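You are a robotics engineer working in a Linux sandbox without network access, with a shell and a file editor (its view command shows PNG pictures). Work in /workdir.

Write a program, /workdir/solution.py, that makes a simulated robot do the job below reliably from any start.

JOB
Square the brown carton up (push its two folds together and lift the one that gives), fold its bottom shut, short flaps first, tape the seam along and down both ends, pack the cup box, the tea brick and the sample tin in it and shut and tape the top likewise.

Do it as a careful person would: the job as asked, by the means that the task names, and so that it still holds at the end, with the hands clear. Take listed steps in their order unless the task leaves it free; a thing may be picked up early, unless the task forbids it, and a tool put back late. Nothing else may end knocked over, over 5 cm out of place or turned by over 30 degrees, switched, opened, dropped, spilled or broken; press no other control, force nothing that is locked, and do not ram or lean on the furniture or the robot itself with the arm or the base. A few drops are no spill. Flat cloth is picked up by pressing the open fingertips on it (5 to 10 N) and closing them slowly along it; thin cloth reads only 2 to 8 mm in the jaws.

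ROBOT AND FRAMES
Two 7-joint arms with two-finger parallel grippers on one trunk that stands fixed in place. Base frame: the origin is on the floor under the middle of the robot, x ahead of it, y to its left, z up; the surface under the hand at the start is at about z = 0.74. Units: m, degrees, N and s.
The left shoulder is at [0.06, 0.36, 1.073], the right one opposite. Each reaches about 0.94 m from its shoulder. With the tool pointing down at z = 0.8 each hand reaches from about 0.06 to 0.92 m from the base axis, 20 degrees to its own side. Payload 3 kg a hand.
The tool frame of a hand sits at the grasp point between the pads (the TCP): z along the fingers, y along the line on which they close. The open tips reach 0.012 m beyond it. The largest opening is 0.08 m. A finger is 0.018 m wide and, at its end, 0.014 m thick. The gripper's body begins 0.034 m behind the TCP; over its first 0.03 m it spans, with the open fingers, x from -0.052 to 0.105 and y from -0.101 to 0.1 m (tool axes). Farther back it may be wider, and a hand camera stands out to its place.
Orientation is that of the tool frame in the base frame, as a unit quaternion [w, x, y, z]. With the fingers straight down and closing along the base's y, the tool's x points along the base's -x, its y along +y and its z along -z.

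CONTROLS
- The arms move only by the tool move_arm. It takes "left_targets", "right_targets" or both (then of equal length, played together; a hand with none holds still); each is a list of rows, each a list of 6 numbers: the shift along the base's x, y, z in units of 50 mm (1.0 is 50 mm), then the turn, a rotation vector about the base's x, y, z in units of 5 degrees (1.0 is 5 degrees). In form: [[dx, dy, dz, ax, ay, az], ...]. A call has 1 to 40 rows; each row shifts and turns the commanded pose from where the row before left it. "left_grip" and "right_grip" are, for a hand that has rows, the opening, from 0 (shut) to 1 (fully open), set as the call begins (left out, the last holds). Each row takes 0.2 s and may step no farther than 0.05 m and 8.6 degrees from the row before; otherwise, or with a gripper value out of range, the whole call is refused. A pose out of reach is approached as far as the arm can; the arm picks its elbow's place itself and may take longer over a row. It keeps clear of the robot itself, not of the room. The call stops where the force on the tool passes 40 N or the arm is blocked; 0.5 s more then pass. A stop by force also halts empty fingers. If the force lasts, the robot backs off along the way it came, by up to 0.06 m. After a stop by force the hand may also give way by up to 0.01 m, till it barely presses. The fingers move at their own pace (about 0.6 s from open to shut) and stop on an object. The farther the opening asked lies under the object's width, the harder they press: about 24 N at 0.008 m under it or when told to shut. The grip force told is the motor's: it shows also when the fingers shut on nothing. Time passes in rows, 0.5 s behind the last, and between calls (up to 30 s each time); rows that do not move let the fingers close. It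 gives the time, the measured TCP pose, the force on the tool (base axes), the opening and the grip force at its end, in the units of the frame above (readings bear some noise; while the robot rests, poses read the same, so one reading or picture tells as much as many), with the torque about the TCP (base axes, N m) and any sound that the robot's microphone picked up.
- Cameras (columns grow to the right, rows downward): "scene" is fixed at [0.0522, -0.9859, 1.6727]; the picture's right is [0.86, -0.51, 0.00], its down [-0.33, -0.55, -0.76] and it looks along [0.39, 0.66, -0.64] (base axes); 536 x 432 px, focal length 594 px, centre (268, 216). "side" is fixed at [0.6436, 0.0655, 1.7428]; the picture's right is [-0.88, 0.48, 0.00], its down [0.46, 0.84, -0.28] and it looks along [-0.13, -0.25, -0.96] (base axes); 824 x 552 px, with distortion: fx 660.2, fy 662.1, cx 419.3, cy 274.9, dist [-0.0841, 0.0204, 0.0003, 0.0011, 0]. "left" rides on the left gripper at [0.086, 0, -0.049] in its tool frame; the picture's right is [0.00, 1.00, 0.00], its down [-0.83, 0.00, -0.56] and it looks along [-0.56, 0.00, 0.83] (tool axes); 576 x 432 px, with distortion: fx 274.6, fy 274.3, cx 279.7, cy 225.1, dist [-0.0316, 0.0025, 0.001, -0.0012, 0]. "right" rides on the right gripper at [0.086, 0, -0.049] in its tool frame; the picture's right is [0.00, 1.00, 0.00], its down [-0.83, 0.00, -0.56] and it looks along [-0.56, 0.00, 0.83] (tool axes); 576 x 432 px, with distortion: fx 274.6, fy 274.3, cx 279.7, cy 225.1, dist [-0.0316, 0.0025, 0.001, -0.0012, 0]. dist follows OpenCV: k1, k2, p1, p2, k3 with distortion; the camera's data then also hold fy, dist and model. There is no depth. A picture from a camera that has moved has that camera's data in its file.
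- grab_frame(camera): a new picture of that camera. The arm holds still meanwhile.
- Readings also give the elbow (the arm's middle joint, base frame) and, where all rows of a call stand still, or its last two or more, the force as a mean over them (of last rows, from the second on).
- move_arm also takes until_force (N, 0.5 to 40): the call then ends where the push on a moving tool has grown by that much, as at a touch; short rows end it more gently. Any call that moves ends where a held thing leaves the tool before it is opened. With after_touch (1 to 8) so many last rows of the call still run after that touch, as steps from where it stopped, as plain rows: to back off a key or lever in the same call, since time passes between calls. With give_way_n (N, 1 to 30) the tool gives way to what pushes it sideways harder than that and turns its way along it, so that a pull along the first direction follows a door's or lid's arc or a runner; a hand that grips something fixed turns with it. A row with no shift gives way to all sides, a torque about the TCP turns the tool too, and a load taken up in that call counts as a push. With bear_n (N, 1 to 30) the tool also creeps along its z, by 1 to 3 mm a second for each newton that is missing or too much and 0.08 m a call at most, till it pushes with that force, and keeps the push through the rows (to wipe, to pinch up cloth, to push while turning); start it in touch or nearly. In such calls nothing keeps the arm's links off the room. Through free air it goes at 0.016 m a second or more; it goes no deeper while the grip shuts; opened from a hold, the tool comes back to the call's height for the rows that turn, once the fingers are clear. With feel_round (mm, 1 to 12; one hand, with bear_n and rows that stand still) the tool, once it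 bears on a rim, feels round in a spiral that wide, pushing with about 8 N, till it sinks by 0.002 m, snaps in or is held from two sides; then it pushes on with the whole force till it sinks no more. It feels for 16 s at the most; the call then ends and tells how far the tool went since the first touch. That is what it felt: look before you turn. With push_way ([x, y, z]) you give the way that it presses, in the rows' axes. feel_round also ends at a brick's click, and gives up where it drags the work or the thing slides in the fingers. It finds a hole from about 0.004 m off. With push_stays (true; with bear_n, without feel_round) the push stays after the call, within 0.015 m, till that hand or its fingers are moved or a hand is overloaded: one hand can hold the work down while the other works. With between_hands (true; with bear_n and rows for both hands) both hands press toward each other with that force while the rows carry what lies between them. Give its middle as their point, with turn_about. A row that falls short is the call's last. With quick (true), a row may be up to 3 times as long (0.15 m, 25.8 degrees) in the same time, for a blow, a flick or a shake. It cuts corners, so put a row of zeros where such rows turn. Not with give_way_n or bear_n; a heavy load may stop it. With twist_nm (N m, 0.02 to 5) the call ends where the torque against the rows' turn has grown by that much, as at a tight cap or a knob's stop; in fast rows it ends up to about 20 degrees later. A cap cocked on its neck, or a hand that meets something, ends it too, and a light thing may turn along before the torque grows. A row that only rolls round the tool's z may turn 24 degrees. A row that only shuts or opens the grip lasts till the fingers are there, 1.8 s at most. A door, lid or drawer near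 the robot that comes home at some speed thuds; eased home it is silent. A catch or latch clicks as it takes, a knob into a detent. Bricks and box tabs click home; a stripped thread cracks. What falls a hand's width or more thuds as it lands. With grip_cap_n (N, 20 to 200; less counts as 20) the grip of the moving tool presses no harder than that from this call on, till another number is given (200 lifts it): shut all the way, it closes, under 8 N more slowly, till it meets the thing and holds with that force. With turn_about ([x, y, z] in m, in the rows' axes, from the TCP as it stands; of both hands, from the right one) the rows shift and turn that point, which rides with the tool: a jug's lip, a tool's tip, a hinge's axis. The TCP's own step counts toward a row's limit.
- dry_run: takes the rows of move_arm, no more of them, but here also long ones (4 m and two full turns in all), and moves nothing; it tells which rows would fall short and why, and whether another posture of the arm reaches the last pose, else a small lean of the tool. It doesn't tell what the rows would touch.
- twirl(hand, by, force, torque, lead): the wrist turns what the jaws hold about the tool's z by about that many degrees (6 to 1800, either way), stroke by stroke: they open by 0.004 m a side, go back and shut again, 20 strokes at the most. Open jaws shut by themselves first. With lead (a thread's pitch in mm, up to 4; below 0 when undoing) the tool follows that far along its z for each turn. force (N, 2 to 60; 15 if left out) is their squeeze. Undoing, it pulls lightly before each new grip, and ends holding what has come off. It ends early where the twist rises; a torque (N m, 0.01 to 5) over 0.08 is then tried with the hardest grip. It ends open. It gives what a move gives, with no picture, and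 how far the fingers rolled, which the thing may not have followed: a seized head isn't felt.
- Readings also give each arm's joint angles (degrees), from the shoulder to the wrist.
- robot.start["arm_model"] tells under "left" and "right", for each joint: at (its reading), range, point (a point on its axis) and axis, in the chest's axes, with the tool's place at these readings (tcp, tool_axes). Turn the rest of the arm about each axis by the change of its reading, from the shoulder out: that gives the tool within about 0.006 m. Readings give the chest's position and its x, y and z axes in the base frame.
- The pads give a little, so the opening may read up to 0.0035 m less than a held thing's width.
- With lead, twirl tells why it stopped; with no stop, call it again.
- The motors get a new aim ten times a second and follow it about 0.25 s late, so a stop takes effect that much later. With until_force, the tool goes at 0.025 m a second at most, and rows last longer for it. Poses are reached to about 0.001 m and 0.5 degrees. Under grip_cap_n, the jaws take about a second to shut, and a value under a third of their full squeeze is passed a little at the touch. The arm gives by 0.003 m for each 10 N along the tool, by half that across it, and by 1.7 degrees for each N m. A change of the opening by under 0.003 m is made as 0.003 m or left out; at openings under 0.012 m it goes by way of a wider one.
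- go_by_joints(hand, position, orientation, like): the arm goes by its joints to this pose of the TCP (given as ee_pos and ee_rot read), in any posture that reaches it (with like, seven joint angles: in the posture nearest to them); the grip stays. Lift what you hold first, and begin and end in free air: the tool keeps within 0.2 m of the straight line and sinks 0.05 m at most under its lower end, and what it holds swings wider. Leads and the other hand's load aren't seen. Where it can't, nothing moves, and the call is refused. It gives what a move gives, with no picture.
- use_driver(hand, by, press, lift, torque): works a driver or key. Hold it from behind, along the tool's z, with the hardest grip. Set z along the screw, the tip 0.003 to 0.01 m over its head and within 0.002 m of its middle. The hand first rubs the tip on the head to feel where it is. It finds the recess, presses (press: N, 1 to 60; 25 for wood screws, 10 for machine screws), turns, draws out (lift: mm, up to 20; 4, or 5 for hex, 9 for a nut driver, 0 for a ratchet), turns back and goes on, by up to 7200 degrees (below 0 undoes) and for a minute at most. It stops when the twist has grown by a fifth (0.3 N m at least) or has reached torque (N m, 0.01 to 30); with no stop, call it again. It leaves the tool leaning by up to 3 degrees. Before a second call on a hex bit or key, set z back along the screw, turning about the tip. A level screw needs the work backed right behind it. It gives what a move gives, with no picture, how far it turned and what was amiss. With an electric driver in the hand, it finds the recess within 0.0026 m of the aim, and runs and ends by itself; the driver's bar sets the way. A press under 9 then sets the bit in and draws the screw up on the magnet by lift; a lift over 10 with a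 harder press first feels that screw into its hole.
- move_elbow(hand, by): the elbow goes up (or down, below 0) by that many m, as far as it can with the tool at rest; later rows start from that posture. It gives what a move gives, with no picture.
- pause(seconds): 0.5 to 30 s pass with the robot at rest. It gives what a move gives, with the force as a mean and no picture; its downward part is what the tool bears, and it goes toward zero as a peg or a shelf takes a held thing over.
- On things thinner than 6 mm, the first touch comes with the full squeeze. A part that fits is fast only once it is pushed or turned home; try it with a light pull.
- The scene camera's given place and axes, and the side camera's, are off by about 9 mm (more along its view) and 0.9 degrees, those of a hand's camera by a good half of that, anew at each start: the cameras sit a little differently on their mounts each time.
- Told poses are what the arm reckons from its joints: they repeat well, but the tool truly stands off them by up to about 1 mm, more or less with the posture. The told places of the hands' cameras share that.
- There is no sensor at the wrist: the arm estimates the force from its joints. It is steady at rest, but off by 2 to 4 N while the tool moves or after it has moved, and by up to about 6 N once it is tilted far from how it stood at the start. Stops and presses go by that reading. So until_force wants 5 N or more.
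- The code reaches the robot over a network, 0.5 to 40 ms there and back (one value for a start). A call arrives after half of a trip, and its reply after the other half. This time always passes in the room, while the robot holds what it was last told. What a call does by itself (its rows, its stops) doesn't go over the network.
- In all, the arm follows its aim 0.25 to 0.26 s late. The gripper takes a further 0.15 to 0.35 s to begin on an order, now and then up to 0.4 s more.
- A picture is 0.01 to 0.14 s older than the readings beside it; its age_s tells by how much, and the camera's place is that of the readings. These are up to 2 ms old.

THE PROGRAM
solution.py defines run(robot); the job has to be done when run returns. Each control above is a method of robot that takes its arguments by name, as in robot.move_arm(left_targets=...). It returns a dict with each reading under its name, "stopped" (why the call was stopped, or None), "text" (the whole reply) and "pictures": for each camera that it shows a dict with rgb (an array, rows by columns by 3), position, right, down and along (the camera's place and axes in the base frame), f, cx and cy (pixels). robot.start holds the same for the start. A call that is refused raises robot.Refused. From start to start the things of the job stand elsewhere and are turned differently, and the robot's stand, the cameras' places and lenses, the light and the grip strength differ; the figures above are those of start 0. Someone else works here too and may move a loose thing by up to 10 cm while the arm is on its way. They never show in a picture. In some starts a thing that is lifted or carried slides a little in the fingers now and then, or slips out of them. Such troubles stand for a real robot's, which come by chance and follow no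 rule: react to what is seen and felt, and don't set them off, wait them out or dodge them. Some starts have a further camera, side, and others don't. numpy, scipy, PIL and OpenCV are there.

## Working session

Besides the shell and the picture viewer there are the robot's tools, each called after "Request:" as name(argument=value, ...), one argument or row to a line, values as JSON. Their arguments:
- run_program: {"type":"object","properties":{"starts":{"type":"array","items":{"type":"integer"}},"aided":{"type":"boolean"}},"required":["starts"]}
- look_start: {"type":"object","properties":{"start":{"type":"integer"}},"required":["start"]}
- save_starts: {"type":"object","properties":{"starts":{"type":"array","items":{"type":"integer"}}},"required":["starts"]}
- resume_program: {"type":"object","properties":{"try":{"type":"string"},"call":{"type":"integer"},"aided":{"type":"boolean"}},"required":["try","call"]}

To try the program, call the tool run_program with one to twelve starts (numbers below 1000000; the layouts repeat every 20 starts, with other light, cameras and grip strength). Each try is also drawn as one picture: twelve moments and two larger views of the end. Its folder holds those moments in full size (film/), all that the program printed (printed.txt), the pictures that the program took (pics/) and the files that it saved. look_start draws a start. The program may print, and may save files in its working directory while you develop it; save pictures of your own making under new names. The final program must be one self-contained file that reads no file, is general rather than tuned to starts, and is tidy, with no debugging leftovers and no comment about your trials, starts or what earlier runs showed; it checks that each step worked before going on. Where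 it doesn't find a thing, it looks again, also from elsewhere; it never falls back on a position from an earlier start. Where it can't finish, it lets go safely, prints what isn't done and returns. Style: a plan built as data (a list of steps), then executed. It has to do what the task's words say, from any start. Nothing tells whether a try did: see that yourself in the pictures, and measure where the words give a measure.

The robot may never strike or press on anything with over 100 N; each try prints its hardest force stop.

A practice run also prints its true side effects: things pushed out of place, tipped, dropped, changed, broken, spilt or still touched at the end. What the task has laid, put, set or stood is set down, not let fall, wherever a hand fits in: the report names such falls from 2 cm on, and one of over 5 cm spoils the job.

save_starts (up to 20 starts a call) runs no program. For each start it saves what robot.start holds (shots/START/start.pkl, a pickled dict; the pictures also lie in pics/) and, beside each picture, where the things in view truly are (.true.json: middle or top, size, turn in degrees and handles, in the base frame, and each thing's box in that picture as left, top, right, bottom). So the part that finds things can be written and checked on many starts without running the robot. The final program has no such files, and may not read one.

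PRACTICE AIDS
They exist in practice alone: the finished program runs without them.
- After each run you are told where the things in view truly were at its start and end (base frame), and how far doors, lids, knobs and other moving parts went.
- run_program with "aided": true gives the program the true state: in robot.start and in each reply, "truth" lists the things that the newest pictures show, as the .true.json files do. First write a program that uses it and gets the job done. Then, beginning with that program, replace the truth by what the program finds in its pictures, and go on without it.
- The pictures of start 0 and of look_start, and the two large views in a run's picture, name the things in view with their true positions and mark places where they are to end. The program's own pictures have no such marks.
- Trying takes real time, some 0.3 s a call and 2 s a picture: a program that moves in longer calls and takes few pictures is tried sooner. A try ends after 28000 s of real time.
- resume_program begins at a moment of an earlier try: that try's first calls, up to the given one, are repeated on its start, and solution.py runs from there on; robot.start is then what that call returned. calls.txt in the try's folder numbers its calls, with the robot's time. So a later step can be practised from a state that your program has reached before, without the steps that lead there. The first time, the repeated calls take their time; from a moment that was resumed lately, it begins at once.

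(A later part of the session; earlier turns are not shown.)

```bash
cd /workdir && cat src/e_*.py && sed -n 1,330p src/f_steps.py
```

```text
# ------------------------------------------------------------------------- sharing out the table

# Rectangles (xs, ys) around a spot, which the carton and the hands sweep low over the table.
WORK_ZONE = [((-0.13, 0.18), (-0.27, 0.235)), ((-0.035, 0.035), (0, 0.285))]
TAPING_ZONE = [((-0.1, 0.19), (-0.16, 0.13))]
HAND_ZONE = [((-0.045, 0.045), (-0.11, 0.11))]
FLAT_FROM_WORK = vec(0, -0.047, 0)  # squaring up brings the carton's middle back by this

# The outermost low points of an open hand, in its own frame.
HAND_POINTS = np.vstack([block((-0.009, 0.009), (-0.05, -0.036, 0.036, 0.05), (0.012,)),
                         block((-0.025, 0.025), (-0.101, -0.07, 0.07, 0.101), (-0.036,)),
                         block((0.105,), (-0.02, 0.02), (-0.034,)), block((-0.052,), (-0.02, 0.02), (-0.047,))])


def cover(polygons):
    return paint(GRID.shape[:2], polygons, GRID[0, 0]) > 0


def ground_plans(things):
    return cover([part for thing in things for part in thing.parts(whole=True)])


def look_up(chart, points):
    return ndimage.map_coordinates(chart, np.moveaxis((points[..., :2] - GRID[0, 0]) / CELL, -1, 0),
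                                   order=1, mode='nearest')


def rectangles(zone, place=np.zeros(3), yaw=0):
    return [block(xs, ys, (0,)) @ turn(Z, yaw).T + place for xs, ys in zone]


def overlap(chart, polygons):
    """For each cell, the area in which the polygons, put there, would overlap the chart's cells."""
    reach = int(np.abs(np.vstack(polygons)[:, :2]).max() / CELL) + 2
    kernel = paint((2 * reach + 1,) * 2, polygons, -reach * CELL).astype(np.float32)
    return np.round(cv2.filter2D(chart.astype(np.float32), -1, kernel, borderType=cv2.BORDER_REPLICATE)) * CELL ** 2


def cheapest(cost):
    return vec(*GRID[np.unravel_index(cost.argmin(), cost.shape)], TABLE)


class Table:
    """What stands on the table and stays there."""

    def __init__(self, bare):
        bare = ~ndimage.binary_propagation(ndimage.binary_erosion(~bare, np.ones((5, 5))), mask=~bare)     # without shadows' edges
        self.edge = float(np.median(GRID[bare.argmax(axis=0), 0, 0][bare.any(axis=0)]))
        self.taken = ~bare & (GRID[..., 0] > self.edge + 0.015)
        wide = ndimage.grey_closing(ndimage.grey_opening(self.taken.astype(np.uint8), 21), 21)
        depth = CELL * ndimage.distance_transform_edt(wide)
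        self.heights = np.where(self.taken, np.maximum(2 * depth, 0.055), 0)      # what is wide may be tall

    def clash(self, place, rot, others):
        """How deep an open hand in this pose would reach into anything."""
        heights = self.heights
        for part in [part for thing in others for part in thing.parts(whole=True)]:
            heights = np.maximum(heights, cover([part]) * (part[:, 2].max() - TABLE))
        points = HAND_POINTS @ rot.T + place
        return max(0, (look_up(ndimage.maximum_filter(heights, 3), points) - (points[:, 2] - TABLE)).max())

    def drag_way(self, flat, goal, others):
        """Poses (x, y, yaw) that lead the flat carton to its goal with the most room on the way."""
        taken = self.taken | ground_plans(others)
        room = CELL * (ndimage.distance_transform_edt(~taken) - ndimage.distance_transform_edt(taken))
        rim = np.array([complex(x, y) for x in np.linspace(-0.17, 0.17, 18) for y in np.linspace(-0.125, 0.125, 13)
                        if abs(x) > 0.169 or abs(y) > 0.124])
        start = vec(flat.x, flat.y, flat.yaw)
        whole = vec(goal.x - flat.x, goal.y - flat.y, wrap(goal.yaw - flat.yaw))
        ways = []
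        for share, dx, dy, turns in itertools.product((0, 0.5, 1), (0, -0.03, -0.06, -0.09), (0, -0.04, 0.04),
                                                      ((0, 1), (0.5, 0.5), (0, 0), (1, 1))):
            stops = [start, *(start + whole * (share, share, done) + (dx, dy, 0) for done in turns), start + whole]
            steps = [int(np.abs((b - a) / (0.012, 0.012, 4)).max()) + 1 for a, b in zip(stops, stops[1:])]
            way = np.vstack([start] + [np.linspace(a, b, n + 1)[1:] for a, b, n in zip(stops, stops[1:], steps)])
            points = (way[:, :1] + 1j * way[:, 1:2]) + rim * np.exp(1j * np.radians(way[:, 2:]))
            tight = np.maximum(0.015 - look_up(room, np.dstack([points.real, points.imag])).min(axis=1), 0)
            overhang = max(0, max(self.edge + 0.08, 0.37) - way[:, 0].min())
            ways.append((len(way) + 100 * tight.sum() + 3000 * (tight.max() + overhang), way))
        return min(ways, key=lambda entry: entry[0])[1]


@dataclass
class Layout:
    work: np.ndarray                # where the carton is folded, rolled and packed
    taping: np.ndarray
    flat: Thing                     # the flat carton, lying ready
    needed: np.ndarray              # the cells that the goods have to keep off


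def parking_place(table, needed, thing, others):
    """The thing, moved to the nearest place off the needed cells where fingers fit round it; or None."""
    def fingers(other):
        return [((-0.016, 0.016), (-other.size[1] / 2 - 0.028, other.size[1] / 2 + 0.028))]

    body = [((-thing.size[0] / 2 - 0.008, thing.size[0] / 2 + 0.008), (-thing.size[1] / 2 - 0.006, thing.size[1] / 2 + 0.006))]
    solid = table.taken | ground_plans(others)
    reserved = cover([part for other in others if other.size and not other.joints and not (needed & ground_plans([other])).any()
                      for part in rectangles(fingers(other), other.place, other.yaw)])
    barred = solid | needed | reserved | (GRID[..., 0] < table.edge + 0.01)
    crowded = ndimage.gaussian_filter(solid.astype(np.float32), 0.03 / CELL)
    options = []
    for yaw in (0, 90):
        fits = (overlap(barred, rectangles(body, yaw=yaw)) + overlap(solid, rectangles(fingers(thing), yaw=yaw)) == 0)
        fits &= (np.abs(GRID[..., 0] - 0.55) < 0.2) & (np.abs(GRID[..., 1] - 0.22) < 0.2)
        cramped = 0.1 * crowded + 100 * overlap(table.heights > 0.06, rectangles(HAND_ZONE, yaw=yaw))
        cost = np.where(fits, np.linalg.norm(GRID - thing.place[:2], axis=2) + cramped, np.inf)
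        options.append((cost.min() + abs(wrap(yaw - thing.yaw, 180)) / 3000, thing.moved(cheapest(cost), yaw)))
    cost, parked = min(options, key=lambda option: option[0])
    return parked if cost < np.inf else None


def in_the_way(things, needed):
    """Names of the goods that lie on needed cells, the largest first."""
    return [name for name in GOODS if (needed & ground_plans([things[name]])).any()]


def lay_out(table, things):
    """Chooses the spots for the work: within easy reach, clear of what stays, with few goods to move."""
    x, y = GRID[..., 0], GRID[..., 1]
    fixed = table.taken | ground_plans([things['tape gun']])
    cost = 3000 * overlap(fixed, rectangles(WORK_ZONE)) + 30 * np.abs(x - 0.5) + 8 * np.abs(y + 0.05)
    cost += sum(0.3 * (overlap(ground_plans([things[name]]), rectangles(WORK_ZONE)) > 0) for name in GOODS)
    cost[(x < max(0.42, table.edge + 0.12)) | (x > 0.54) | (y < -0.2) | (y > 0.06)] = np.inf
    while cost.min() < np.inf:
        work = cheapest(cost)
        cost[near(work, 0.015)] = np.inf
        taping_cost = 3000 * overlap(table.taken, rectangles(TAPING_ZONE)) + 30 * np.abs(x - 0.49) + 15 * np.abs(y + 0.03)
        taping_cost[(x < max(0.425, table.edge + 0.1)) | (np.abs(y - work[1] - 0.03) > 0.075)] = np.inf
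        taping = cheapest(taping_cost)
        flat = things['carton'].moved(work + FLAT_FROM_WORK, -90)
        way = table.drag_way(things['carton'], flat, [things['tape gun']])
        swept = ndimage.binary_dilation(ground_plans([flat.moved(pose, pose[2]) for pose in way]), iterations=3)
        needed = swept | cover(rectangles(WORK_ZONE, work) + rectangles(TAPING_ZONE, taping))
        trial = dict(things)
        for name in in_the_way(things, needed):
            trial[name] = parking_place(table, needed, trial.pop(name), [t for t in trial.values() if t])
        if all(trial.values()):
            return Layout(work, taping, flat, needed)
    raise Failed('the table has no room for the work')


# ------------------------------------------------------------------------------------- looking

OUTER = (LENGTH + CARD, WIDTH + CARD)
HIGH, LOW = 0.182, 0.113            # the long flaps' hinges: standing on the top flaps, and on the bottom

# Views of the table for the left hand, mirrored for the right: eye, target, the picture's down.
SURVEY = [((0.33, 0.42, 1.25), (0.52, 0.38, TABLE), (1, 0, 0)),
          ((0.32, 0.24, 1.20), (0.55, 0.15, TABLE), (1, 0, 0)),
          ((0.50, 0.48, 1.20), (0.55, 0.22, TABLE), (0, -1, 0)),
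          ((0.64, 0.36, 1.22), (0.52, 0.25, TABLE), (-1, -1, 0))]
SURVEY_SHIFTS = [(0, 0, 0), (0.05, -0.05, -0.05), (-0.02, 0.1, 0.02)]


@dataclass
class Job:
    """The arms, and all that has been found out so far."""
    arms: Arms
    optics: dict = field(default_factory=dict)      # hand: mounting error, the table's grey
    things: dict = field(default_factory=dict)      # name: the thing as last seen or moved
    table: Table = None
    layout: Layout = None
    gun_rest: Thing = None
    tours: int = 0

    @property
    def carton(self):
        return self.things['carton']

    def others(self, name):
        return [thing for key, thing in self.things.items() if key != name]

    def picture(self, hand):
        return View(self.arms.robot.grab_frame(camera=hand)['pictures'][hand], self.arms.opening(hand))

    def look(self, hand):
        return self.picture(hand).develop(*self.optics[hand])


def tour(job):
    """Pictures of the table from all of the viewpoints, for each hand. Each tour is shifted against the last."""
    shift = vec(*SURVEY_SHIFTS[job.tours % len(SURVEY_SHIFTS)])
    job.tours += 1

    def pose(side, eye, target, down):
        return aim_camera(*(v * (1, side, 1) for v in (eye + shift, target + shift * (1, 1, 0), vec(*down))))

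    views = {hand: [] for hand in HANDS}
    for viewpoint in SURVEY:
        job.arms.both(pose, [viewpoint], grip=0.08, slack=0.05)
        for hand in HANDS:
            views[hand].append(job.picture(hand))
    return views


def survey(job):
    """Calibrates the hand cameras, finds the five things and maps the table."""
    views = tour(job)
    for hand in HANDS:
        job.optics[hand] = mounting_error(views[hand]), table_grey(views[hand])
    views = [view.develop(*job.optics[hand]) for hand in HANDS for view in views[hand]]
    wanted = {'carton': [flat_carton()], 'tape gun': [gun()], **{n: [good(n, size)] for n, size in GOODS.items()}}
    for name, variants in wanted.items():
        found = locate(views, variants, near(vec(0.5, -0.1), 0.75))
        if found is None or found.quality < 0.55:
            raise Failed(f'the {name} was not found')
        job.things[name] = found
    job.things['carton'] = printed_end_first(views, job.carton)
    job.gun_rest = replace(job.things['tape gun'])
    job.table = Table(bare_table(views, list(job.things.values())))
    job.layout = lay_out(job.table, job.things)


def stand_by(job, nudge=0.0):
    """Puts the open hands high to the left and right of the carton, their cameras on it."""
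    middle = vec(np.clip(job.carton.x, 0.4, 0.6), np.clip(job.carton.y, -0.2, 0.12), 0.83)

    def pose(side):
        return aim_camera(middle + vec(0.03 + nudge, side * 0.28, 0.39), middle, -Y * side)

    job.arms.both(pose, [()], grip=0.08, slack=0.05)
    for hand in HANDS:
        job.arms.relax(hand)


def see_carton(job, *variants):
    """Finds the carton, in one of these shapes, around the place where it is expected."""
    for nudge in (0, -0.12, 0.06):
        stand_by(job, nudge)
        views = [job.look(hand) for hand in HANDS]
        found = locate(views, variants, near(job.carton.place, 0.16), job.carton)
        if found is not None and found.quality > 0.55:
            job.things['carton'] = found
            return views
    raise Failed('the carton is not as it should be')


def expect_carton(job, place, yaw):
    job.things['carton'] = job.carton.moved(place, yaw)


def carton_is(job, shape, yaw):
    """Looks whether the carton has taken this shape and turn, or still has the shape last seen."""
    def kind(thing):
        return thing.size, len(thing.joints)

    see_carton(job, shape, job.carton)
    return (kind(job.carton) == kind(shape) and abs(wrap(job.carton.yaw - yaw, shape.period)) < 12
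            and np.abs(np.subtract(job.carton.joints, shape.joints)).max() < 22)


# ------------------------------------------------------------------------------------- the goods


def see_thing(job, name, hand, find, hover):
    """Brings the hand over the thing till it is seen to lie where the hand waits for it.

    find(job) looks for it when it is lost; hover(thing) gives the hand's pose a little above the grip."""
    arms = job.arms
    for _ in range(6):
        if job.things[name].quality == 0:
            find(job)
        last = job.things[name]
        place, rot = hover(last)
        if np.linalg.norm(arms.aim[hand][0] - place) > 0.04:
            arms.go(hand, at_height(place, max(place[2] + 0.06, min(arms.aim[hand][0][2], 1.0))), rot)
        arms.go(hand, place, rot, grip=0.08)
        found = locate([job.look(hand)], [last], near(last.place, 0.12), last)
        if found is None or found.quality < 0.5:
            arms.go(hand, at_height(place, 1.05))
            last.quality = 0
            continue
        job.things[name] = found
        if np.linalg.norm(found.place - last.place) < 0.012:
            return found
    raise Failed(f'the {name} could not be made out')


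def search(job, name, variants):
    """Looks over the whole table for a thing that is not where it was expected."""
    views = [view.develop(*job.optics[hand]) for hand, taken in tour(job).items() for view in taken]
    for view in views:
        pixels = np.dstack(np.indices(view.clear.shape)[::-1])
        view.clear[look_up(job.table.heights, view.on_plane(pixels, TABLE + 0.01)) > 0.03] = 0
        for part in [part for thing in job.others(name) for part in thing.parts(whole=True)]:
            view.hide(part)
    reach, least = (0.47, 0.45) if name in GOODS else (0.2, 0.35)
    found = locate(views, variants, ~job.table.taken & (GRID[..., 1] < reach))
    if found is None or found.quality < least:
        raise Failed(f'the {name} was not found')
    job.things[name] = found


def ways_to_lie(name):
    sizes = {(max(a, b), min(a, b), c) for a, b, c in itertools.permutations(GOODS[name])}
    return [good(name, size) for size in sorted(sizes, key=lambda size: size != GOODS[name])]


def grip_on_good(job, name, thing, depth, lean=0):
    """The left hand's pose that reaches `depth` below the thing's top and has the most room."""
    place = thing.place + Z * max(thing.size[2] + 0.012 - depth, 0.018)
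    upright_tin = name == 'sample tin' and thing.size[0] == thing.size[1]
    yaws = range(-15, 250, 15) if upright_tin else [wrap(thing.yaw + half - 115) + 115 for half in (0, 180)]

    def cost(yaw):
        clash = job.table.clash(place, leaning(heading(yaw), lean), job.others(name))
        return 300 * clash + max(abs(yaw - 115) - 135, 0) + abs(yaw - 90) / 90

    return place, leaning(heading(min(yaws, key=cost)), lean)


def take_good(job, name, depth, lean=0):
    """Grips one of the goods `depth` below its top and lifts it."""
    arms = job.arms

    def hover(thing):
        place, rot = grip_on_good(job, name, thing, depth, lean)
        return at_height(place, TABLE + max(thing.size[2], 0.044) + 0.045), rot

    thing = see_thing(job, name, 'left', partial(search, name=name, variants=ways_to_lie(name)), hover)
    arms.go('left', *hover(thing), grip=thing.size[1] + 0.018)
    arms.feel_to('left', *grip_on_good(job, name, thing, depth, lean), f'the {name} is not where it was seen')
    arms.grasp('left', name, thing.size[1])
    arms.shift('left', Z * 0.06, step=0.015)


def set_down(job, name, thing):
    """Sets the held one of the goods on the table, to lie like `thing`."""
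    arms = job.arms
    place, rot = grip_on_good(job, name, thing, 0.028)
    arms.go('left', at_height(place, max(place[2] + 0.06, arms.aim['left'][0][2])), rot, step=0.025)
    arms.go('left', place + Z * 0.022, step=0.02)
    arms.go('left', place - Z * 0.003, step=0.003, until_force=6)
    arms.let_go()
    arms.go('left', at_height(place, 0.9))
    job.things[name] = thing


def park_goods(job):
    """Sets aside those of the goods that lie where the carton or the hands have to go."""
    for name in in_the_way(job.things, job.layout.needed):
        parked = parking_place(job.table, job.layout.needed, job.things[name], job.others(name))
        if parked is None:
            raise Failed(f'there is no room for the {name}')
        take_good(job, name, 0.028)
        set_down(job, name, parked)


def room_is_made(job):
    return not in_the_way(job.things, job.layout.needed)


def pack(job, name, way):
    """Lowers a thing into the box as far as the hand goes, and lets go.

    `way` lists the hand's stops: how far along from the box's middle, how high, its turn against the box, its lean."""
    arms, carton = job.arms, job.carton

    def pose(along, z, camera, lean):
        return at_height(carton.place + heading(carton.yaw) * along, z), leaning(heading(carton.yaw + camera), lean)

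    entry, *inside = [pose(*stop) for stop in way]
    take_good(job, name, 0.012, lean=way[-1][3])
    arms.go('left', at_height(arms.aim['left'][0], 0.965), step=0.025)
    arms.go('left', at_height(entry[0], 0.965), entry[1], step=0.025)
    arms.go('left', *entry, step=0.02)
    arms.move({'left': inside}, step=0.008, swing=4)
    if arms.pose('left')[0][2] > way[-1][1] + 0.013:
        raise Failed('the hand does not get deep enough into the box')
    arms.let_go()
    del job.things[name]
    arms.move({'left': [*inside[-2::-1], entry, (at_height(entry[0], 1.0), entry[1])]}, step=0.02)


def area_shown(job, views, colour, xs, height):
    """The area in which the views show that colour on a level strip across the box."""
    strip = np.dstack(np.meshgrid(np.arange(*xs, 0.002), np.arange(-0.065, 0.065, 0.002), height))
    strip = strip @ turn(Z, job.carton.yaw).T + job.carton.place
    shown = np.max([np.multiply(*view.sample(view.colour(colour), strip)) for view in views], axis=0)
    return shown.sum() * 0.002 ** 2


def is_packed(job, name, colour):
    """Looks into the box for the thing's colour. Let go in there, it may lie hidden, if it is not on the table."""
    if area_shown(job, see_carton(job, job.carton), colour, (-0.095, 0.095), 0.05) > GOODS[name][0] ** 2 / 6:
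        job.things.pop(name, None)
    elif name not in job.things:
        with suppress(Failed):
            search(job, name, ways_to_lie(name))
    return name not in job.things


def goods_are_covered(job):
    """Looks whether the short top flaps hide the goods that lie at the two ends of the box."""
    views = see_carton(job, box(*OUTER, LOW, long=-56))
    return all(area_shown(job, views, colour, xs, LOW) < 0.00015
               for colour in ('blue', 'green') for xs in ((-0.095, -0.045), (0.045, 0.095)))


# ------------------------------------------------------------------------------------ the carton


def lies_ready(job):
    goal = job.layout.flat
    return np.linalg.norm(job.carton.place - goal.place) < 0.015 and abs(wrap(job.carton.yaw - goal.yaw)) < 5


def lay_ready(job):
    """Drags the flat carton under the fingertips to where it is squared, its folds to the left and right."""
    arms = job.arms
    for _ in range(9):
        job.things['carton'] = printed_end_first(see_carton(job, flat_carton()), job.carton)
        if lies_ready(job):
            return
        flat, goal = job.carton, job.layout.flat
        way = job.table.drag_way(flat, goal, job.others('carton'))
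        way = [pose for pose in way if abs(pose[2] - flat.yaw) < 55]
        flip = min((0, 180), key=lambda flip: abs(wrap((flat.yaw + way[-1][2]) / 2 + flip + 125)))

        def pose(x, y, yaw, z):
            return vec(x, y, z) + heading(yaw) * 0.03, leaning(heading(yaw + flip), 0)

        arms.go('right', *pose(*way[0], 0.9))
        arms.go('right', *pose(*way[0], TABLE + 0.033))
        if not arms.go('right', *pose(*way[0], TABLE + 0.012), step=0.002, until_force=6):
            raise Failed('the carton was not felt')
        pressed = arms.aim['right'][0][2] - 0.003
        arms.move({'right': [pose(*point, pressed) for point in way]}, step=0.012, swing=3)
        arms.shift('right', Z * 0.08)
        expect_carton(job, way[-1][:2], way[-1][2])
    raise Failed('the carton does not follow the hand')


# The fold that gives: angle of the side wall, slack for both hands, the pusher's lean, a drop of its grip.
RISING = [(8, 0, 0, 0), (15, 0.005, 0, 0), (25, 0.004, 0, 0.008), (35, 0.002, 10, 0),
          (45, 0.001, 25, 0), (55, 0, 35, 0), (62, 0, 40, 0), (68, 0, 40, 0)]


def square_up(job):
    """Pushes the two folds together, lifts the one that gives, and bends it past square so that it stays."""
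    if not job.carton.joints and not lies_ready(job):
        lay_ready(job)
    arms, start = job.arms, job.carton
    u, last = heading(start.yaw), max((2, *start.joints))
    half = 0.098 + 0.072 * cos(last)
    blocker = leaning(-u, 6)

    def point(along, height):
        return start.place + u * along + Z * height

    def pusher(fold, lean):
        return fold - leaning(u, -lean) @ vec(-0.009, 0, 0.004), leaning(u, -lean)

    lean = np.interp(last, [row[0] for row in RISING], [row[2] for row in RISING])
    fold = point(half + 0.009, max(0.14 * sin(last), 0.016))
    arms.move({'left': [(point(-half - 0.02, 0.24), blocker), (point(-half - 0.016, 0.03), blocker)],
               'right': [pusher(point(half + 0.03, 0.24), lean), pusher(fold + Z * 0.015, lean)]}, grip=0.048)
    arms.go('left', point(-half - 0.016, 0.017), step=0.004)
    arms.go('left', point(-half - 0.016, 0.006), step=0.001, until_force=6)
    arms.go('right', *pusher(fold, lean), step=0.005)
    rising = [row for row in RISING if row[0] > last + 4]
    squeeze = sum(row[1] for row in rising)
    if last < 10:
        if not arms.go('right', *pusher(fold - u * 0.038, 0), step=0.003, until_force=8):
            raise Failed('the fold was not felt')
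        left, fold = arms.aim['left'][0], arms.aim['right'][0] - u * 0.009 - Z * 0.004
    else:
        left, fold = arms.aim['left'][0] + u * 0.01, fold - u * 0.012
    left, fold = left + u * squeeze, fold - u * squeeze
    arms.move({'left': [(left, blocker)], 'right': [pusher(fold, lean)]}, step=0.004)
    for angle, slack, lean, drop in rising:
```

```bash
cd /workdir && sed -n 330,760p src/f_steps.py
```

```text
    for angle, slack, lean, drop in rising:
        fold = fold + 0.14 * (u * (cos(angle) - cos(last)) + Z * (sin(angle) - sin(last))) + u * slack - Z * drop
        left, last = left - u * slack, angle
        arms.persist({'left': [(left, blocker)], 'right': [pusher(fold, lean)]}, step=0.008 if angle < 50 else 0.0025, swing=5)
    if (arms.force('right') - arms.force('left')) @ u < 7:
        raise Failed('the fold has slipped off the fingers')

    # From here on the far wall leans on the back of the left hand, which gives way step by step.
    arms.go('left', left - u * 0.008 + Z * 0.002, step=0.003)
    for k, rise in enumerate((0.003, 0.005, 0.007, 0.008, 0.008, 0.007), 1):
        arms.persist({'left': [(left - u * (0.008 + 0.0066 * k) + Z * 0.004, blocker)],
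                      'right': [pusher(fold + Z * rise - u * 0.012 * k, 40)]}, step=0.004)

    # Pressed onto the table, the carton needs no left hand to be dragged past square.
    pressing = dict(bear_n=18, push_way=[0, 0, -1], push_stays=True)
    arms.move({'right': [arms.aim['right']] * 8}, **pressing)
    arms.move({'left': [(left - u * 0.09 + Z * 0.04, blocker), (left - u * 0.2 + Z * 0.3, blocker)]})
    for k in range(2, 9):
        arms.shift('right', -u * 0.012, step=0.003, **pressing)
        if arms.pose('right')[0][2] < TABLE + 0.135 - 0.005 * k:
            raise Failed('the carton has sprung back')
    arms.wait(10)
    arms.shift('right', u * 0.075 + Z * 0.04, step=0.006, slack=0.02)
    arms.shift('right', u * 0.02 + Z * 0.08, slack=0.02)
    expect_carton(job, point(0.123 - half, 0), start.yaw)


def is_square(job):
    see_carton(job, flat_carton(), *(lying_tube(angle) for angle in (25, 55, 87)))
    return bool(job.carton.joints) and job.carton.joints[0] > 78


def roll(job, way, half, heights, grasp, lean=42, yaw=0):
    """Clamps the carton between the hands and gives it a quarter turn, its top away from the robot or toward it.

    `half` is half its width, `heights` its middle's before and after, `grasp` the point held (ahead, up)."""
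    arms, start, goal = job.arms, job.carton, job.layout.work
    wrist = turn(Y, -12 if way > 0 else 78) @ Z

    def pose(side, gap, angle=0, lift=0.0):
        share = angle / 90
        spin = turn(Z, wrap(start.yaw - yaw) * (1 - share)) @ turn(Y, way * angle)
        middle = start.place + (goal - start.place) * share
        middle[2] += heights[0] * cos(angle) + heights[1] * sin(angle) + lift
        return (middle + spin @ vec(grasp[0], side * (half + 0.014 + gap), grasp[1]),
                spin @ tool(-(Y * side * sin(lean) + wrist * cos(lean)), Y * side))

    arms.both(pose, [(0.07, 0, 0.17), (0.03, 0, 0.05), (0.02, 0)], grip=0.04)
    arms.both(pose, [(-0.004, 0)], step=0.005)
    arms.both(pose, [(-0.004, angle, 0.012) for angle in range(0, 91, 6)])
    arms.both(pose, [(-0.004, 90, -0.001)], step=0.004)
    arms.both(pose, [(0.02, 90)], step=0.01)
    arms.both(pose, [(0.05, 90, 0.16)])
    expect_carton(job, goal, yaw)


def flap_poses(job, out, reach, hinge):
    """Poses for hands at two opposite flaps, the left one's toward `out`, from (inward, up, lean) at the hinge."""
    def pose(side, inward, up, lean):
        return job.carton.place + out * side * (reach - inward) + Z * (hinge + up), leaning(out * side, lean)
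    return pose


def fold_short_bottom(job):
    """Folds the short flaps from both sides, far past level, so that they come to rest level."""
    arms = job.arms
    pose = flap_poses(job, -heading(job.carton.yaw), LENGTH / 2, HIGH - 0.004)
    arms.both(pose, [(-0.04, 0.13, 55), (-0.03, 0.055, 55)], grip=0.032)
    arms.both(pose, [(-0.01, 0.055, 55), (0.005, 0.052, 55), (0.018, 0.042, 55), (0.022, 0.03, 55),
                     (0.02, 0.018, 50)], step=0.008)
    arms.both(pose, [(0.016, 0.006, 42), (0.009, -0.004, 29)], step=0.004)
    arms.wait(12)
    arms.both(pose, [(0.01, 0.04, 40), (-0.03, 0.15, 30)])


def swing_round(job):
    """Takes the box by its near long flap and slides it round, so that its seam points away from the robot."""
    arms, start, goal = job.arms, job.carton, job.layout.work

    def pose(share, lift):
        yaw = start.yaw * (1 - share)
        flap = start.place + (goal - start.place) * share + heading(yaw - 90) * WIDTH / 2
        return flap + Z * (HIGH + 0.053 + lift), leaning(heading(yaw), 0)

    arms.move({'right': [pose(0, 0.08), pose(0, 0)]}, grip=0.032)
    arms.grasp('right', 'carton', CARD)
    arms.move({'right': [pose(share, 0.002) for share in np.linspace(0, 1, 13)] + [pose(1, 0)]})
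    arms.let_go(0.028)
    arms.go('right', *pose(1, 0.08))
    expect_carton(job, goal, 0)


def fold_long(job, hinge, start):
    """Folds both long flaps down from the angle `start` at which they stand, and holds them a while."""
    arms = job.arms
    pose = flap_poses(job, heading(job.carton.yaw + 90), WIDTH / 2, hinge)

    def behind(angle):
        radius = 0.045 - 0.003 * max(angle, 0) / 90
        return (radius * sin(angle) - 0.017 * cos(angle), radius * cos(angle) + 0.017 * sin(angle),
                np.interp(angle, (-45, 15), (62, 45)))

    if start < 0:
        arms.both(pose, [(-0.12, 0.16, 55), (-0.095, 0.014, 62)], grip=0.032)
    else:
        arms.both(pose, [(-0.05, 0.12, 45), (-0.03, 0.05, 45)], grip=0.032)
    arms.both(pose, [behind(angle) for angle in range(start, 31, 15)], step=0.008)
    arms.both(pose, [behind(angle) for angle in (45, 60, 75, 85, 90)], step=0.008)
    arms.wait(12)
    arms.both(pose, [(0.02, 0.07, 45)], step=0.01)
    arms.both(pose, [(-0.05, 0.16, 35)])


def twist(job, spot, yaw, height):
    """Clamps the box by its long walls and sets it at one of the layout's spots, turned to `yaw`."""
    arms, start, goal = job.arms, job.carton, getattr(job.layout, spot)

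    def pose(side, gap, share=0.0, lift=0.0):
        out = heading(start.yaw + (yaw - start.yaw) * share + 90 * side)
        middle = start.place + (goal - start.place) * share + Z * (height - 0.03 + lift)
        return middle + out * (OUTER[1] / 2 + 0.013 + gap), leaning(out, 22)

    arms.both(pose, [(0.05, 0, 0.17), (0.025, 0, 0.06), (0.02, 0)], grip=0.056)
    arms.both(pose, [(-0.004, 0)], step=0.005)
    arms.both(pose, [(-0.004, share, 0.004) for share in np.linspace(0, 1, 8)] + [(-0.004, 1)], step=0.02)
    arms.both(pose, [(0.02, 1)], step=0.01)
    arms.both(pose, [(0.04, 1, 0.17)])
    expect_carton(job, goal, yaw)


def splay(job):
    """Bends the long top flaps outward, to make room for the hand."""
    arms = job.arms
    pose = flap_poses(job, heading(job.carton.yaw + 90), WIDTH / 2, LOW)
    arms.both(pose, [(-0.03, 0.18, 25), (0.026, 0.11, 25)], grip=0.032)
    arms.both(pose, [(0.026, 0.053, 25)], step=0.02)
    arms.both(pose, [(-0.02, 0.053, 25), (-0.04, 0.042, 25), (-0.05, 0.025, 25), (-0.05, 0.008, 25)], step=0.005)
    arms.wait(6)
    arms.both(pose, [(-0.05, 0.09, 25), (-0.08, 0.18, 25)])


def fold_short_top(job):
    """Folds the short flaps with one hand at the far end and one at the near end, far past level."""
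    arms = job.arms
    out = heading(job.carton.yaw) * (1 if job.carton.y > 0 else -1)
    pose = flap_poses(job, out, LENGTH / 2, LOW - 0.004)

    def aside(side, up):
        place, rot = pose(side, -0.04, up, 12)
        return place + Y * side * 0.17, rot

    arms.both(aside, [(0.25,)], grip=0.032)
    arms.both(pose, [(-0.03, 0.17, 12), (-0.028, 0.056, 12)])
    arms.both(pose, [(0, 0.056, 12), (0.018, 0.052, 12), (0.03, 0.038, 12), (0.034, 0.016, 12)], step=0.008)
    arms.both(pose, [(0.03, 0, 12), (0.026, -0.011, 12), (0.024, -0.014, 12)], step=0.004)
    arms.wait(12)
    arms.both(pose, [(0.025, 0.04, 12), (-0.02, 0.17, 12)])
    arms.both(aside, [(0.25,)])


# -------------------------------------------------------------------------------------- taping

TAPING_YAW = 27                     # the seam points past the right shoulder, so that the arm can follow it
GUN_GRIP = vec(-0.187, 0.034, 0)
HAND_ON_GUN = turn(Y, 15) @ leaning(-X, 0)


def hand_for_gun(roller, rot):
    return roller + rot @ GUN_GRIP, rot @ HAND_ON_GUN


def tipped_gun(thing, share, lift=0.0):
    """The hand's pose as it turns the gun up about its nose, which stays on the table and bears half of it.

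    Lifted flat, the gun would swivel between the pads."""
    rot = turn(Z, thing.yaw) @ turn(Y, 25 * share ** 0.7) @ turn(X, 65 * share)
    lowest = ((np.vstack(gun().parts(whole=True)) - Z * (TABLE + GUN_MIDDLE)) @ rot.T)[:, 2].min()
    return hand_for_gun(thing.place + Z * (lift - lowest), rot)


def by_handle_end(thing, twirl, angle=0, lift=0.0, lean=0):
    """The hand's pose at the end of the gun's handle, when that is raised about the nose by `angle`."""
    end = turn(Z, thing.yaw) @ turn(Y, angle) @ vec(-0.281, 0.034 * cos(thing.roll), 0)
    height = (GUN_MIDDLE + 0.004) * cos(angle) + 0.013 * sin(angle) + lift
    return thing.place + end + Z * height, leaning(-heading(thing.yaw), lean - 15 * (twirl % 360 == 0)) @ turn(Z, twirl)


def awkwardness(job, pose):
    """How badly the right hand fits into this pose, for want of room, of turn in its wrist or of bend in its elbow."""
    cramped = max(0.335 - np.linalg.norm(pose[0] - 0.21 * pose[1][:, 2] - shoulder('right')), 0)
    twisted = max(abs(wrist_roll('right', *pose) + 45) - 150, 0)
    return 1000 * (job.table.clash(*pose, job.others('tape gun')) + cramped) + twisted


def crowding(job, cells):
    """How many of these cells the gun cannot lie on."""
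    return (cells & (job.table.taken | ground_plans(job.others('tape gun')) | (GRID[..., 0] < job.table.edge))).sum()


def reach_down(job, place, rot, opening):
    """Lowers the right hand to that pose, feeling its way among the things around."""
    job.arms.go('right', at_height(place, 1.02), rot, grip=opening)
    job.arms.relax('right')
    job.arms.feel_to('right', place, rot, 'the hand has no room at the tape gun')


def drag_gun(job, thing, way):
    """Drags the gun by the fingertips on its reel. Dragged sideways, it tips over from its edge."""
    arms, reel = job.arms, thing.parts()[0]
    top = at_height(reel.mean(axis=0), reel[:, 2].max() + 0.012)
    rot = min((leaning(heading(thing.yaw + angle), 0) for angle in (90, -90, 60, -60, 120, -120, 180, 0, 30, -30, 150, -150)),
              key=lambda rot: awkwardness(job, (top, rot)) + awkwardness(job, (top + way, rot)))
    reach_down(job, top + Z * 0.014, rot, 0.02)
    arms.shift('right', -Z * 0.024, step=0.002, until_force=8)
    touch = arms.aim['right'][0]
    arms.move({'right': [(touch - Z * 0.004, rot), (touch + way - Z * (0.007 if thing.roll % 180 else 0.004), rot)]}, step=0.008)


def tip_gun_over(job, thing):
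    """Tips the gun from its edge to a side that has room, by choice right side up; or else draws it into the open."""
    def landing(side):
        return crowding(job, cover(rectangles([((-0.2, 0), (0.03 * side, 0.15 * side))], thing.place, thing.yaw)))

    side = min((1, -1), key=lambda side: landing(side) - 60 * (side * thing.roll > 0))
    if landing(side) < 200:
        drag_gun(job, thing, heading(thing.yaw + 90 * side) * 0.08)
    else:
        along = heading(thing.yaw)
        drag_gun(job, thing, along * np.copysign(0.12, (job.gun_rest.place - thing.place) @ along))


def carry_gun_home(job, thing, twirl, goal):
    """Stands the gun on its nose by the end of its handle, carries it hanging and lays it down right side up."""
    arms = job.arms
    lying, laid = partial(by_handle_end, thing, twirl), partial(by_handle_end, goal, twirl + thing.roll)
    reach_down(job, *lying(), 0.048)
    arms.grip('right', 0, force=20)         # so lightly that it swivels between the pads
    arms.wait(1)
    arms.move({'right': [lying(angle) for angle in range(0, 81, 8)] + [lying(90, 0.03)]}, step=0.025)
    arms.go('right', *laid(90, 0.03), step=0.025)
    arms.move({'right': [laid(78, 0.02, 20)] + [laid(angle, 0, angle / 4) for angle in range(75, 0, -6)]}, step=0.02)
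    arms.grip('right', 0.048)


def lay_gun_right(job, thing):
    """Brings the lying gun a step nearer to its place: into the open, or from there home."""
    rest = job.gun_rest
    ways = [(twirl, rest.moved(rest.place + X * ahead, rest.yaw - askew))
            for twirl in (0, 180) for ahead in (0, 0.03, 0.06) for askew in (0, 15)]
    laying = [awkwardness(job, by_handle_end(goal, twirl + thing.roll)) + crowding(job, ground_plans([goal])) / 3
              for twirl, goal in ways]

    def costs(there):
        return [cost + awkwardness(job, by_handle_end(there, twirl)) for cost, (twirl, _) in zip(laying, ways)]

    def trouble(there):
        room = crowding(job, ground_plans([there]) & near(there.place, 0.2) | near(there.place, 0.09))
        return min(costs(there)) + room / 10 + 60 * np.linalg.norm(there.place - thing.place)

    best = min((thing.moved(thing.place + shift, thing.yaw) for shift in block(*[np.linspace(-0.15, 0.15, 7)] * 2, (0,))),
               key=trouble)
    if trouble(best) < trouble(thing) - 3:
        drag_gun(job, thing, best.place - thing.place)
    else:
        carry_gun_home(job, thing, *ways[np.argmin(costs(thing))])


def recover_gun(job):
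    """Looks for the gun and, wherever and however it lies, gets it right side up at its place."""
    rest = job.gun_rest
    for _ in range(6):
        see_carton(job, job.carton)
        search(job, 'tape gun', [fallen_gun(roll) for roll in (0, 180, 90, -90)])
        job.arms.relax('right')
        thing = job.things['tape gun']
        if (thing.roll == 0 and np.linalg.norm(thing.place - rest.place) < 0.12 and abs(wrap(thing.yaw - rest.yaw)) < 30
                and awkwardness(job, tipped_gun(thing, 0)) < awkwardness(job, tipped_gun(rest, 0)) + 5):
            job.things['tape gun'] = rest.moved(thing.place, thing.yaw)
            return
        thing.quality = 0
        job.arms.shift('left', Y * 0.15)
        (tip_gun_over if thing.roll % 180 else lay_gun_right)(job, thing)
        job.arms.shift('right', Z * 0.25)
    raise Failed('the tape gun could not be laid right')


def tidy_gun(job):
    """Gets the gun back to its place if it has slipped out of the fingers."""
    if job.things['tape gun'].quality == 0:
        recover_gun(job)


def take_gun(job):
    arms = job.arms
    thing = see_thing(job, 'tape gun', 'right', recover_gun, lambda thing: tipped_gun(thing, 0, 0.06))
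    arms.go('right', *tipped_gun(thing, 0, 0.06), grip=0.048)
    arms.feel_to('right', *tipped_gun(thing, 0), 'the tape gun is not where it was seen')
    arms.grasp('right', 'tape gun', 0.022)
    arms.move({'right': [tipped_gun(thing, share, 0.001) for share in np.linspace(0, 1, 16) ** 1.4]})
    arms.go('right', *tipped_gun(thing, 1.35, 0.05), step=0.02)


def handle_width(view):
    """How wide the held gun's handle seems to the hand's camera. It narrows as it slides out of the fingers."""
    face = np.dstack(np.meshgrid(np.linspace(-0.26, -0.215, 15), np.arange(0.019, 0.049, 0.0002), 0.0145))
    red, _ = view.sample(view.colour('red'), view.from_hand((face - GUN_GRIP) @ HAND_ON_GUN))
    return np.percentile((red > 0.5).sum(axis=0), 30) * 0.0002


def put_gun_back(job):
    arms, rest = job.arms, job.gun_rest
    arms.move({'right': [tipped_gun(rest, 1.35, 0.12), tipped_gun(rest, 1, 0.04)]}, step=0.03)
    arms.move({'right': [tipped_gun(rest, share, 0.03) for share in np.linspace(1, 0, 12) ** 1.4]})
    arms.go('right', *tipped_gun(rest, 0, -0.004), step=0.003, until_force=8)
    arms.let_go(0.026)
    arms.shift('right', Z * 0.2)
    job.things['tape gun'] = replace(rest)


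def tape(job, height):
    """Rolls tape up the far end, along the seam and down the near end, while the left hand holds the flaps down."""
    tidy_gun(job)
    if np.linalg.norm(job.carton.place - job.layout.taping) > 0.02 or abs(wrap(job.carton.yaw - TAPING_YAW)) > 6:
        twist(job, 'taping', TAPING_YAW, height)
        see_carton(job, job.carton)
    take_gun(job)
    arms, yaw = job.arms, job.carton.yaw
    u, w = heading(yaw), heading(yaw + 90)

    def point(along, up, across=0.0):
        return job.carton.place + u * along + w * across + Z * (height + 0.002 + up)

    def gun_at(along, up, pitch, across=0.0):
        return hand_for_gun(point(along, up, across), turn(Z, yaw) @ turn(Y, pitch) @ turn(X, 90))

    def roller():
        place, rot = arms.pose('right')
        offset = place - rot @ HAND_ON_GUN.T @ GUN_GRIP - point(0, 0)
        return offset @ u, offset[2]

    def steer(*waypoints, step=0.006):
        arms.move({'right': [gun_at(*waypoint) for waypoint in waypoints]}, step=step)

    def press(force, way, rise=0.0, rows=14):
        """Presses with that force, over and above what the arm reads in free air, and then rolls up or down."""
        place, rot = arms.aim['right']
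        arms.move({'right': [(place, rot)] * rows + [(place + Z * rise, rot)]}, step=0.005,
                  bear_n=float(np.clip(force - idle @ way, 1, 30)), push_way=way.tolist())

    steer((0.1, 0.12, 40, -0.22), step=0.04)
    arms.move({'left': [(point(-0.065, up), leaning(u, 0)) for up in (0.16, 0.075)]}, grip=0.076)
    arms.go('left', point(-0.065, 0.035), step=0.01)
    arms.go('left', point(-0.065, 0.0065), step=0.006, grip=0.048)
    steer((0.14, 0.08, 90), (0.135, 0.04, 90), step=0.03)
    if not 0.0182 < handle_width(job.look('right')) < 0.023:
        raise Failed('the tape gun has shifted in the fingers')
    steer((0.129, -0.05, 80), step=0.03)
    idle = arms.force('right')
    steer((0.12, -0.06, 80), (0.114, -0.06, 80))
    press(8, -u, 0.075)
    along, _ = roller()
    steer((along, 0.036, 84), (0.09, 0.036, 90))
    press(11, -Z, rows=20)
    slid = roller()[1] - 0.0112

    def on_top(along, pitch):
        give = 0.0017 + 0.004 * cos(pitch) ** 2
        return along - slid * cos(pitch), 0.011 + slid * sin(pitch) - give, pitch

    steer(on_top(0.1, 90), on_top(0.083, 90))
    arms.move({'left': [(point(*stop), leaning(u, 0)) for stop in ((-0.065, 0.06), (-0.03, 0.15, 0.2), (0.07, 0.17, 0.2))]})
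    steer(*(on_top(*stop) for stop in ((0.068, 77), (0.053, 65), (0.035, 53), (0.015, 42), (-0.025, 35),
                                       (-0.065, 28), (-0.098, 22))))
    arms.go('left', point(0.07, 0.06), grip=0.068)
    free = arms.force('left')
    arms.go('left', point(0.07, 0.003), step=0.01)
    if (arms.force('left') - free) @ Z < 6:
        raise Failed('the box is not under the left hand')
    steer(on_top(-0.112, 20), (-0.12 - slid, 0.002, 20), (-0.12 - slid, -0.004, 20))
    press(7, u, slid * sin(20) - 0.056)
    along, up = roller()
    steer((along - 0.004, up - 0.01, 25), (along - 0.006, up - 0.02, 35), (along - 0.012, up - 0.02, 42),
          (-0.15, -0.078, 42))
    steer((-0.15, 0.05, 45), step=0.04)
    steer((-0.1, 0.12, 40, -0.25), step=0.04)
    arms.go('left', point(0.07, 0.17))
    put_gun_back(job)


def tape_contrast(view, top, yaw, runs):
    """How much yellower the box is on its middle line than beside it, so far from its top's middle and on down its end."""
    run, across = np.meshgrid(runs, (-0.012, -0.006, 0.006, 0.012, -0.05, -0.04, 0.04, 0.05))
    points = np.dstack([np.minimum(run, OUTER[0] / 2), across, -np.maximum(run - OUTER[0] / 2, 0)])
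    yellow, _ = view.sample(view.tint @ np.float32((1, -1)), points @ turn(Z, yaw).T + top)
    return yellow[:4].mean(axis=0) - np.median(yellow[4:], axis=0)


def is_taped(job, height):
    """Looks at the box from beyond its two ends: tape has to lie along the seam and down both of them."""
    see_carton(job, box(*OUTER, height, long=90), job.carton)
    top, end = job.carton.place + Z * (height + 0.002), OUTER[0] / 2

    def pose(side):
        out = heading(job.carton.yaw + 40) * side
        return aim_camera(top + out * 0.29 + Z * 0.19, top, -out)

    job.arms.both(pose, [()], slack=0.05)
    runs = np.arange(0.003, end + 0.075, 0.006)
    for hand in HANDS:
        contrast = tape_contrast(job.look(hand), top, job.carton.yaw + 90 - 90 * SIDE[hand], runs)
        if contrast[runs < end - 0.01].min() < 0.2 or contrast[np.abs(runs - end - 0.02) < 0.013].min() < 0.04:
            return False
    job.things['carton'] = box(*OUTER, height + 0.002).moved(job.carton.place, job.carton.yaw)
    return True
```

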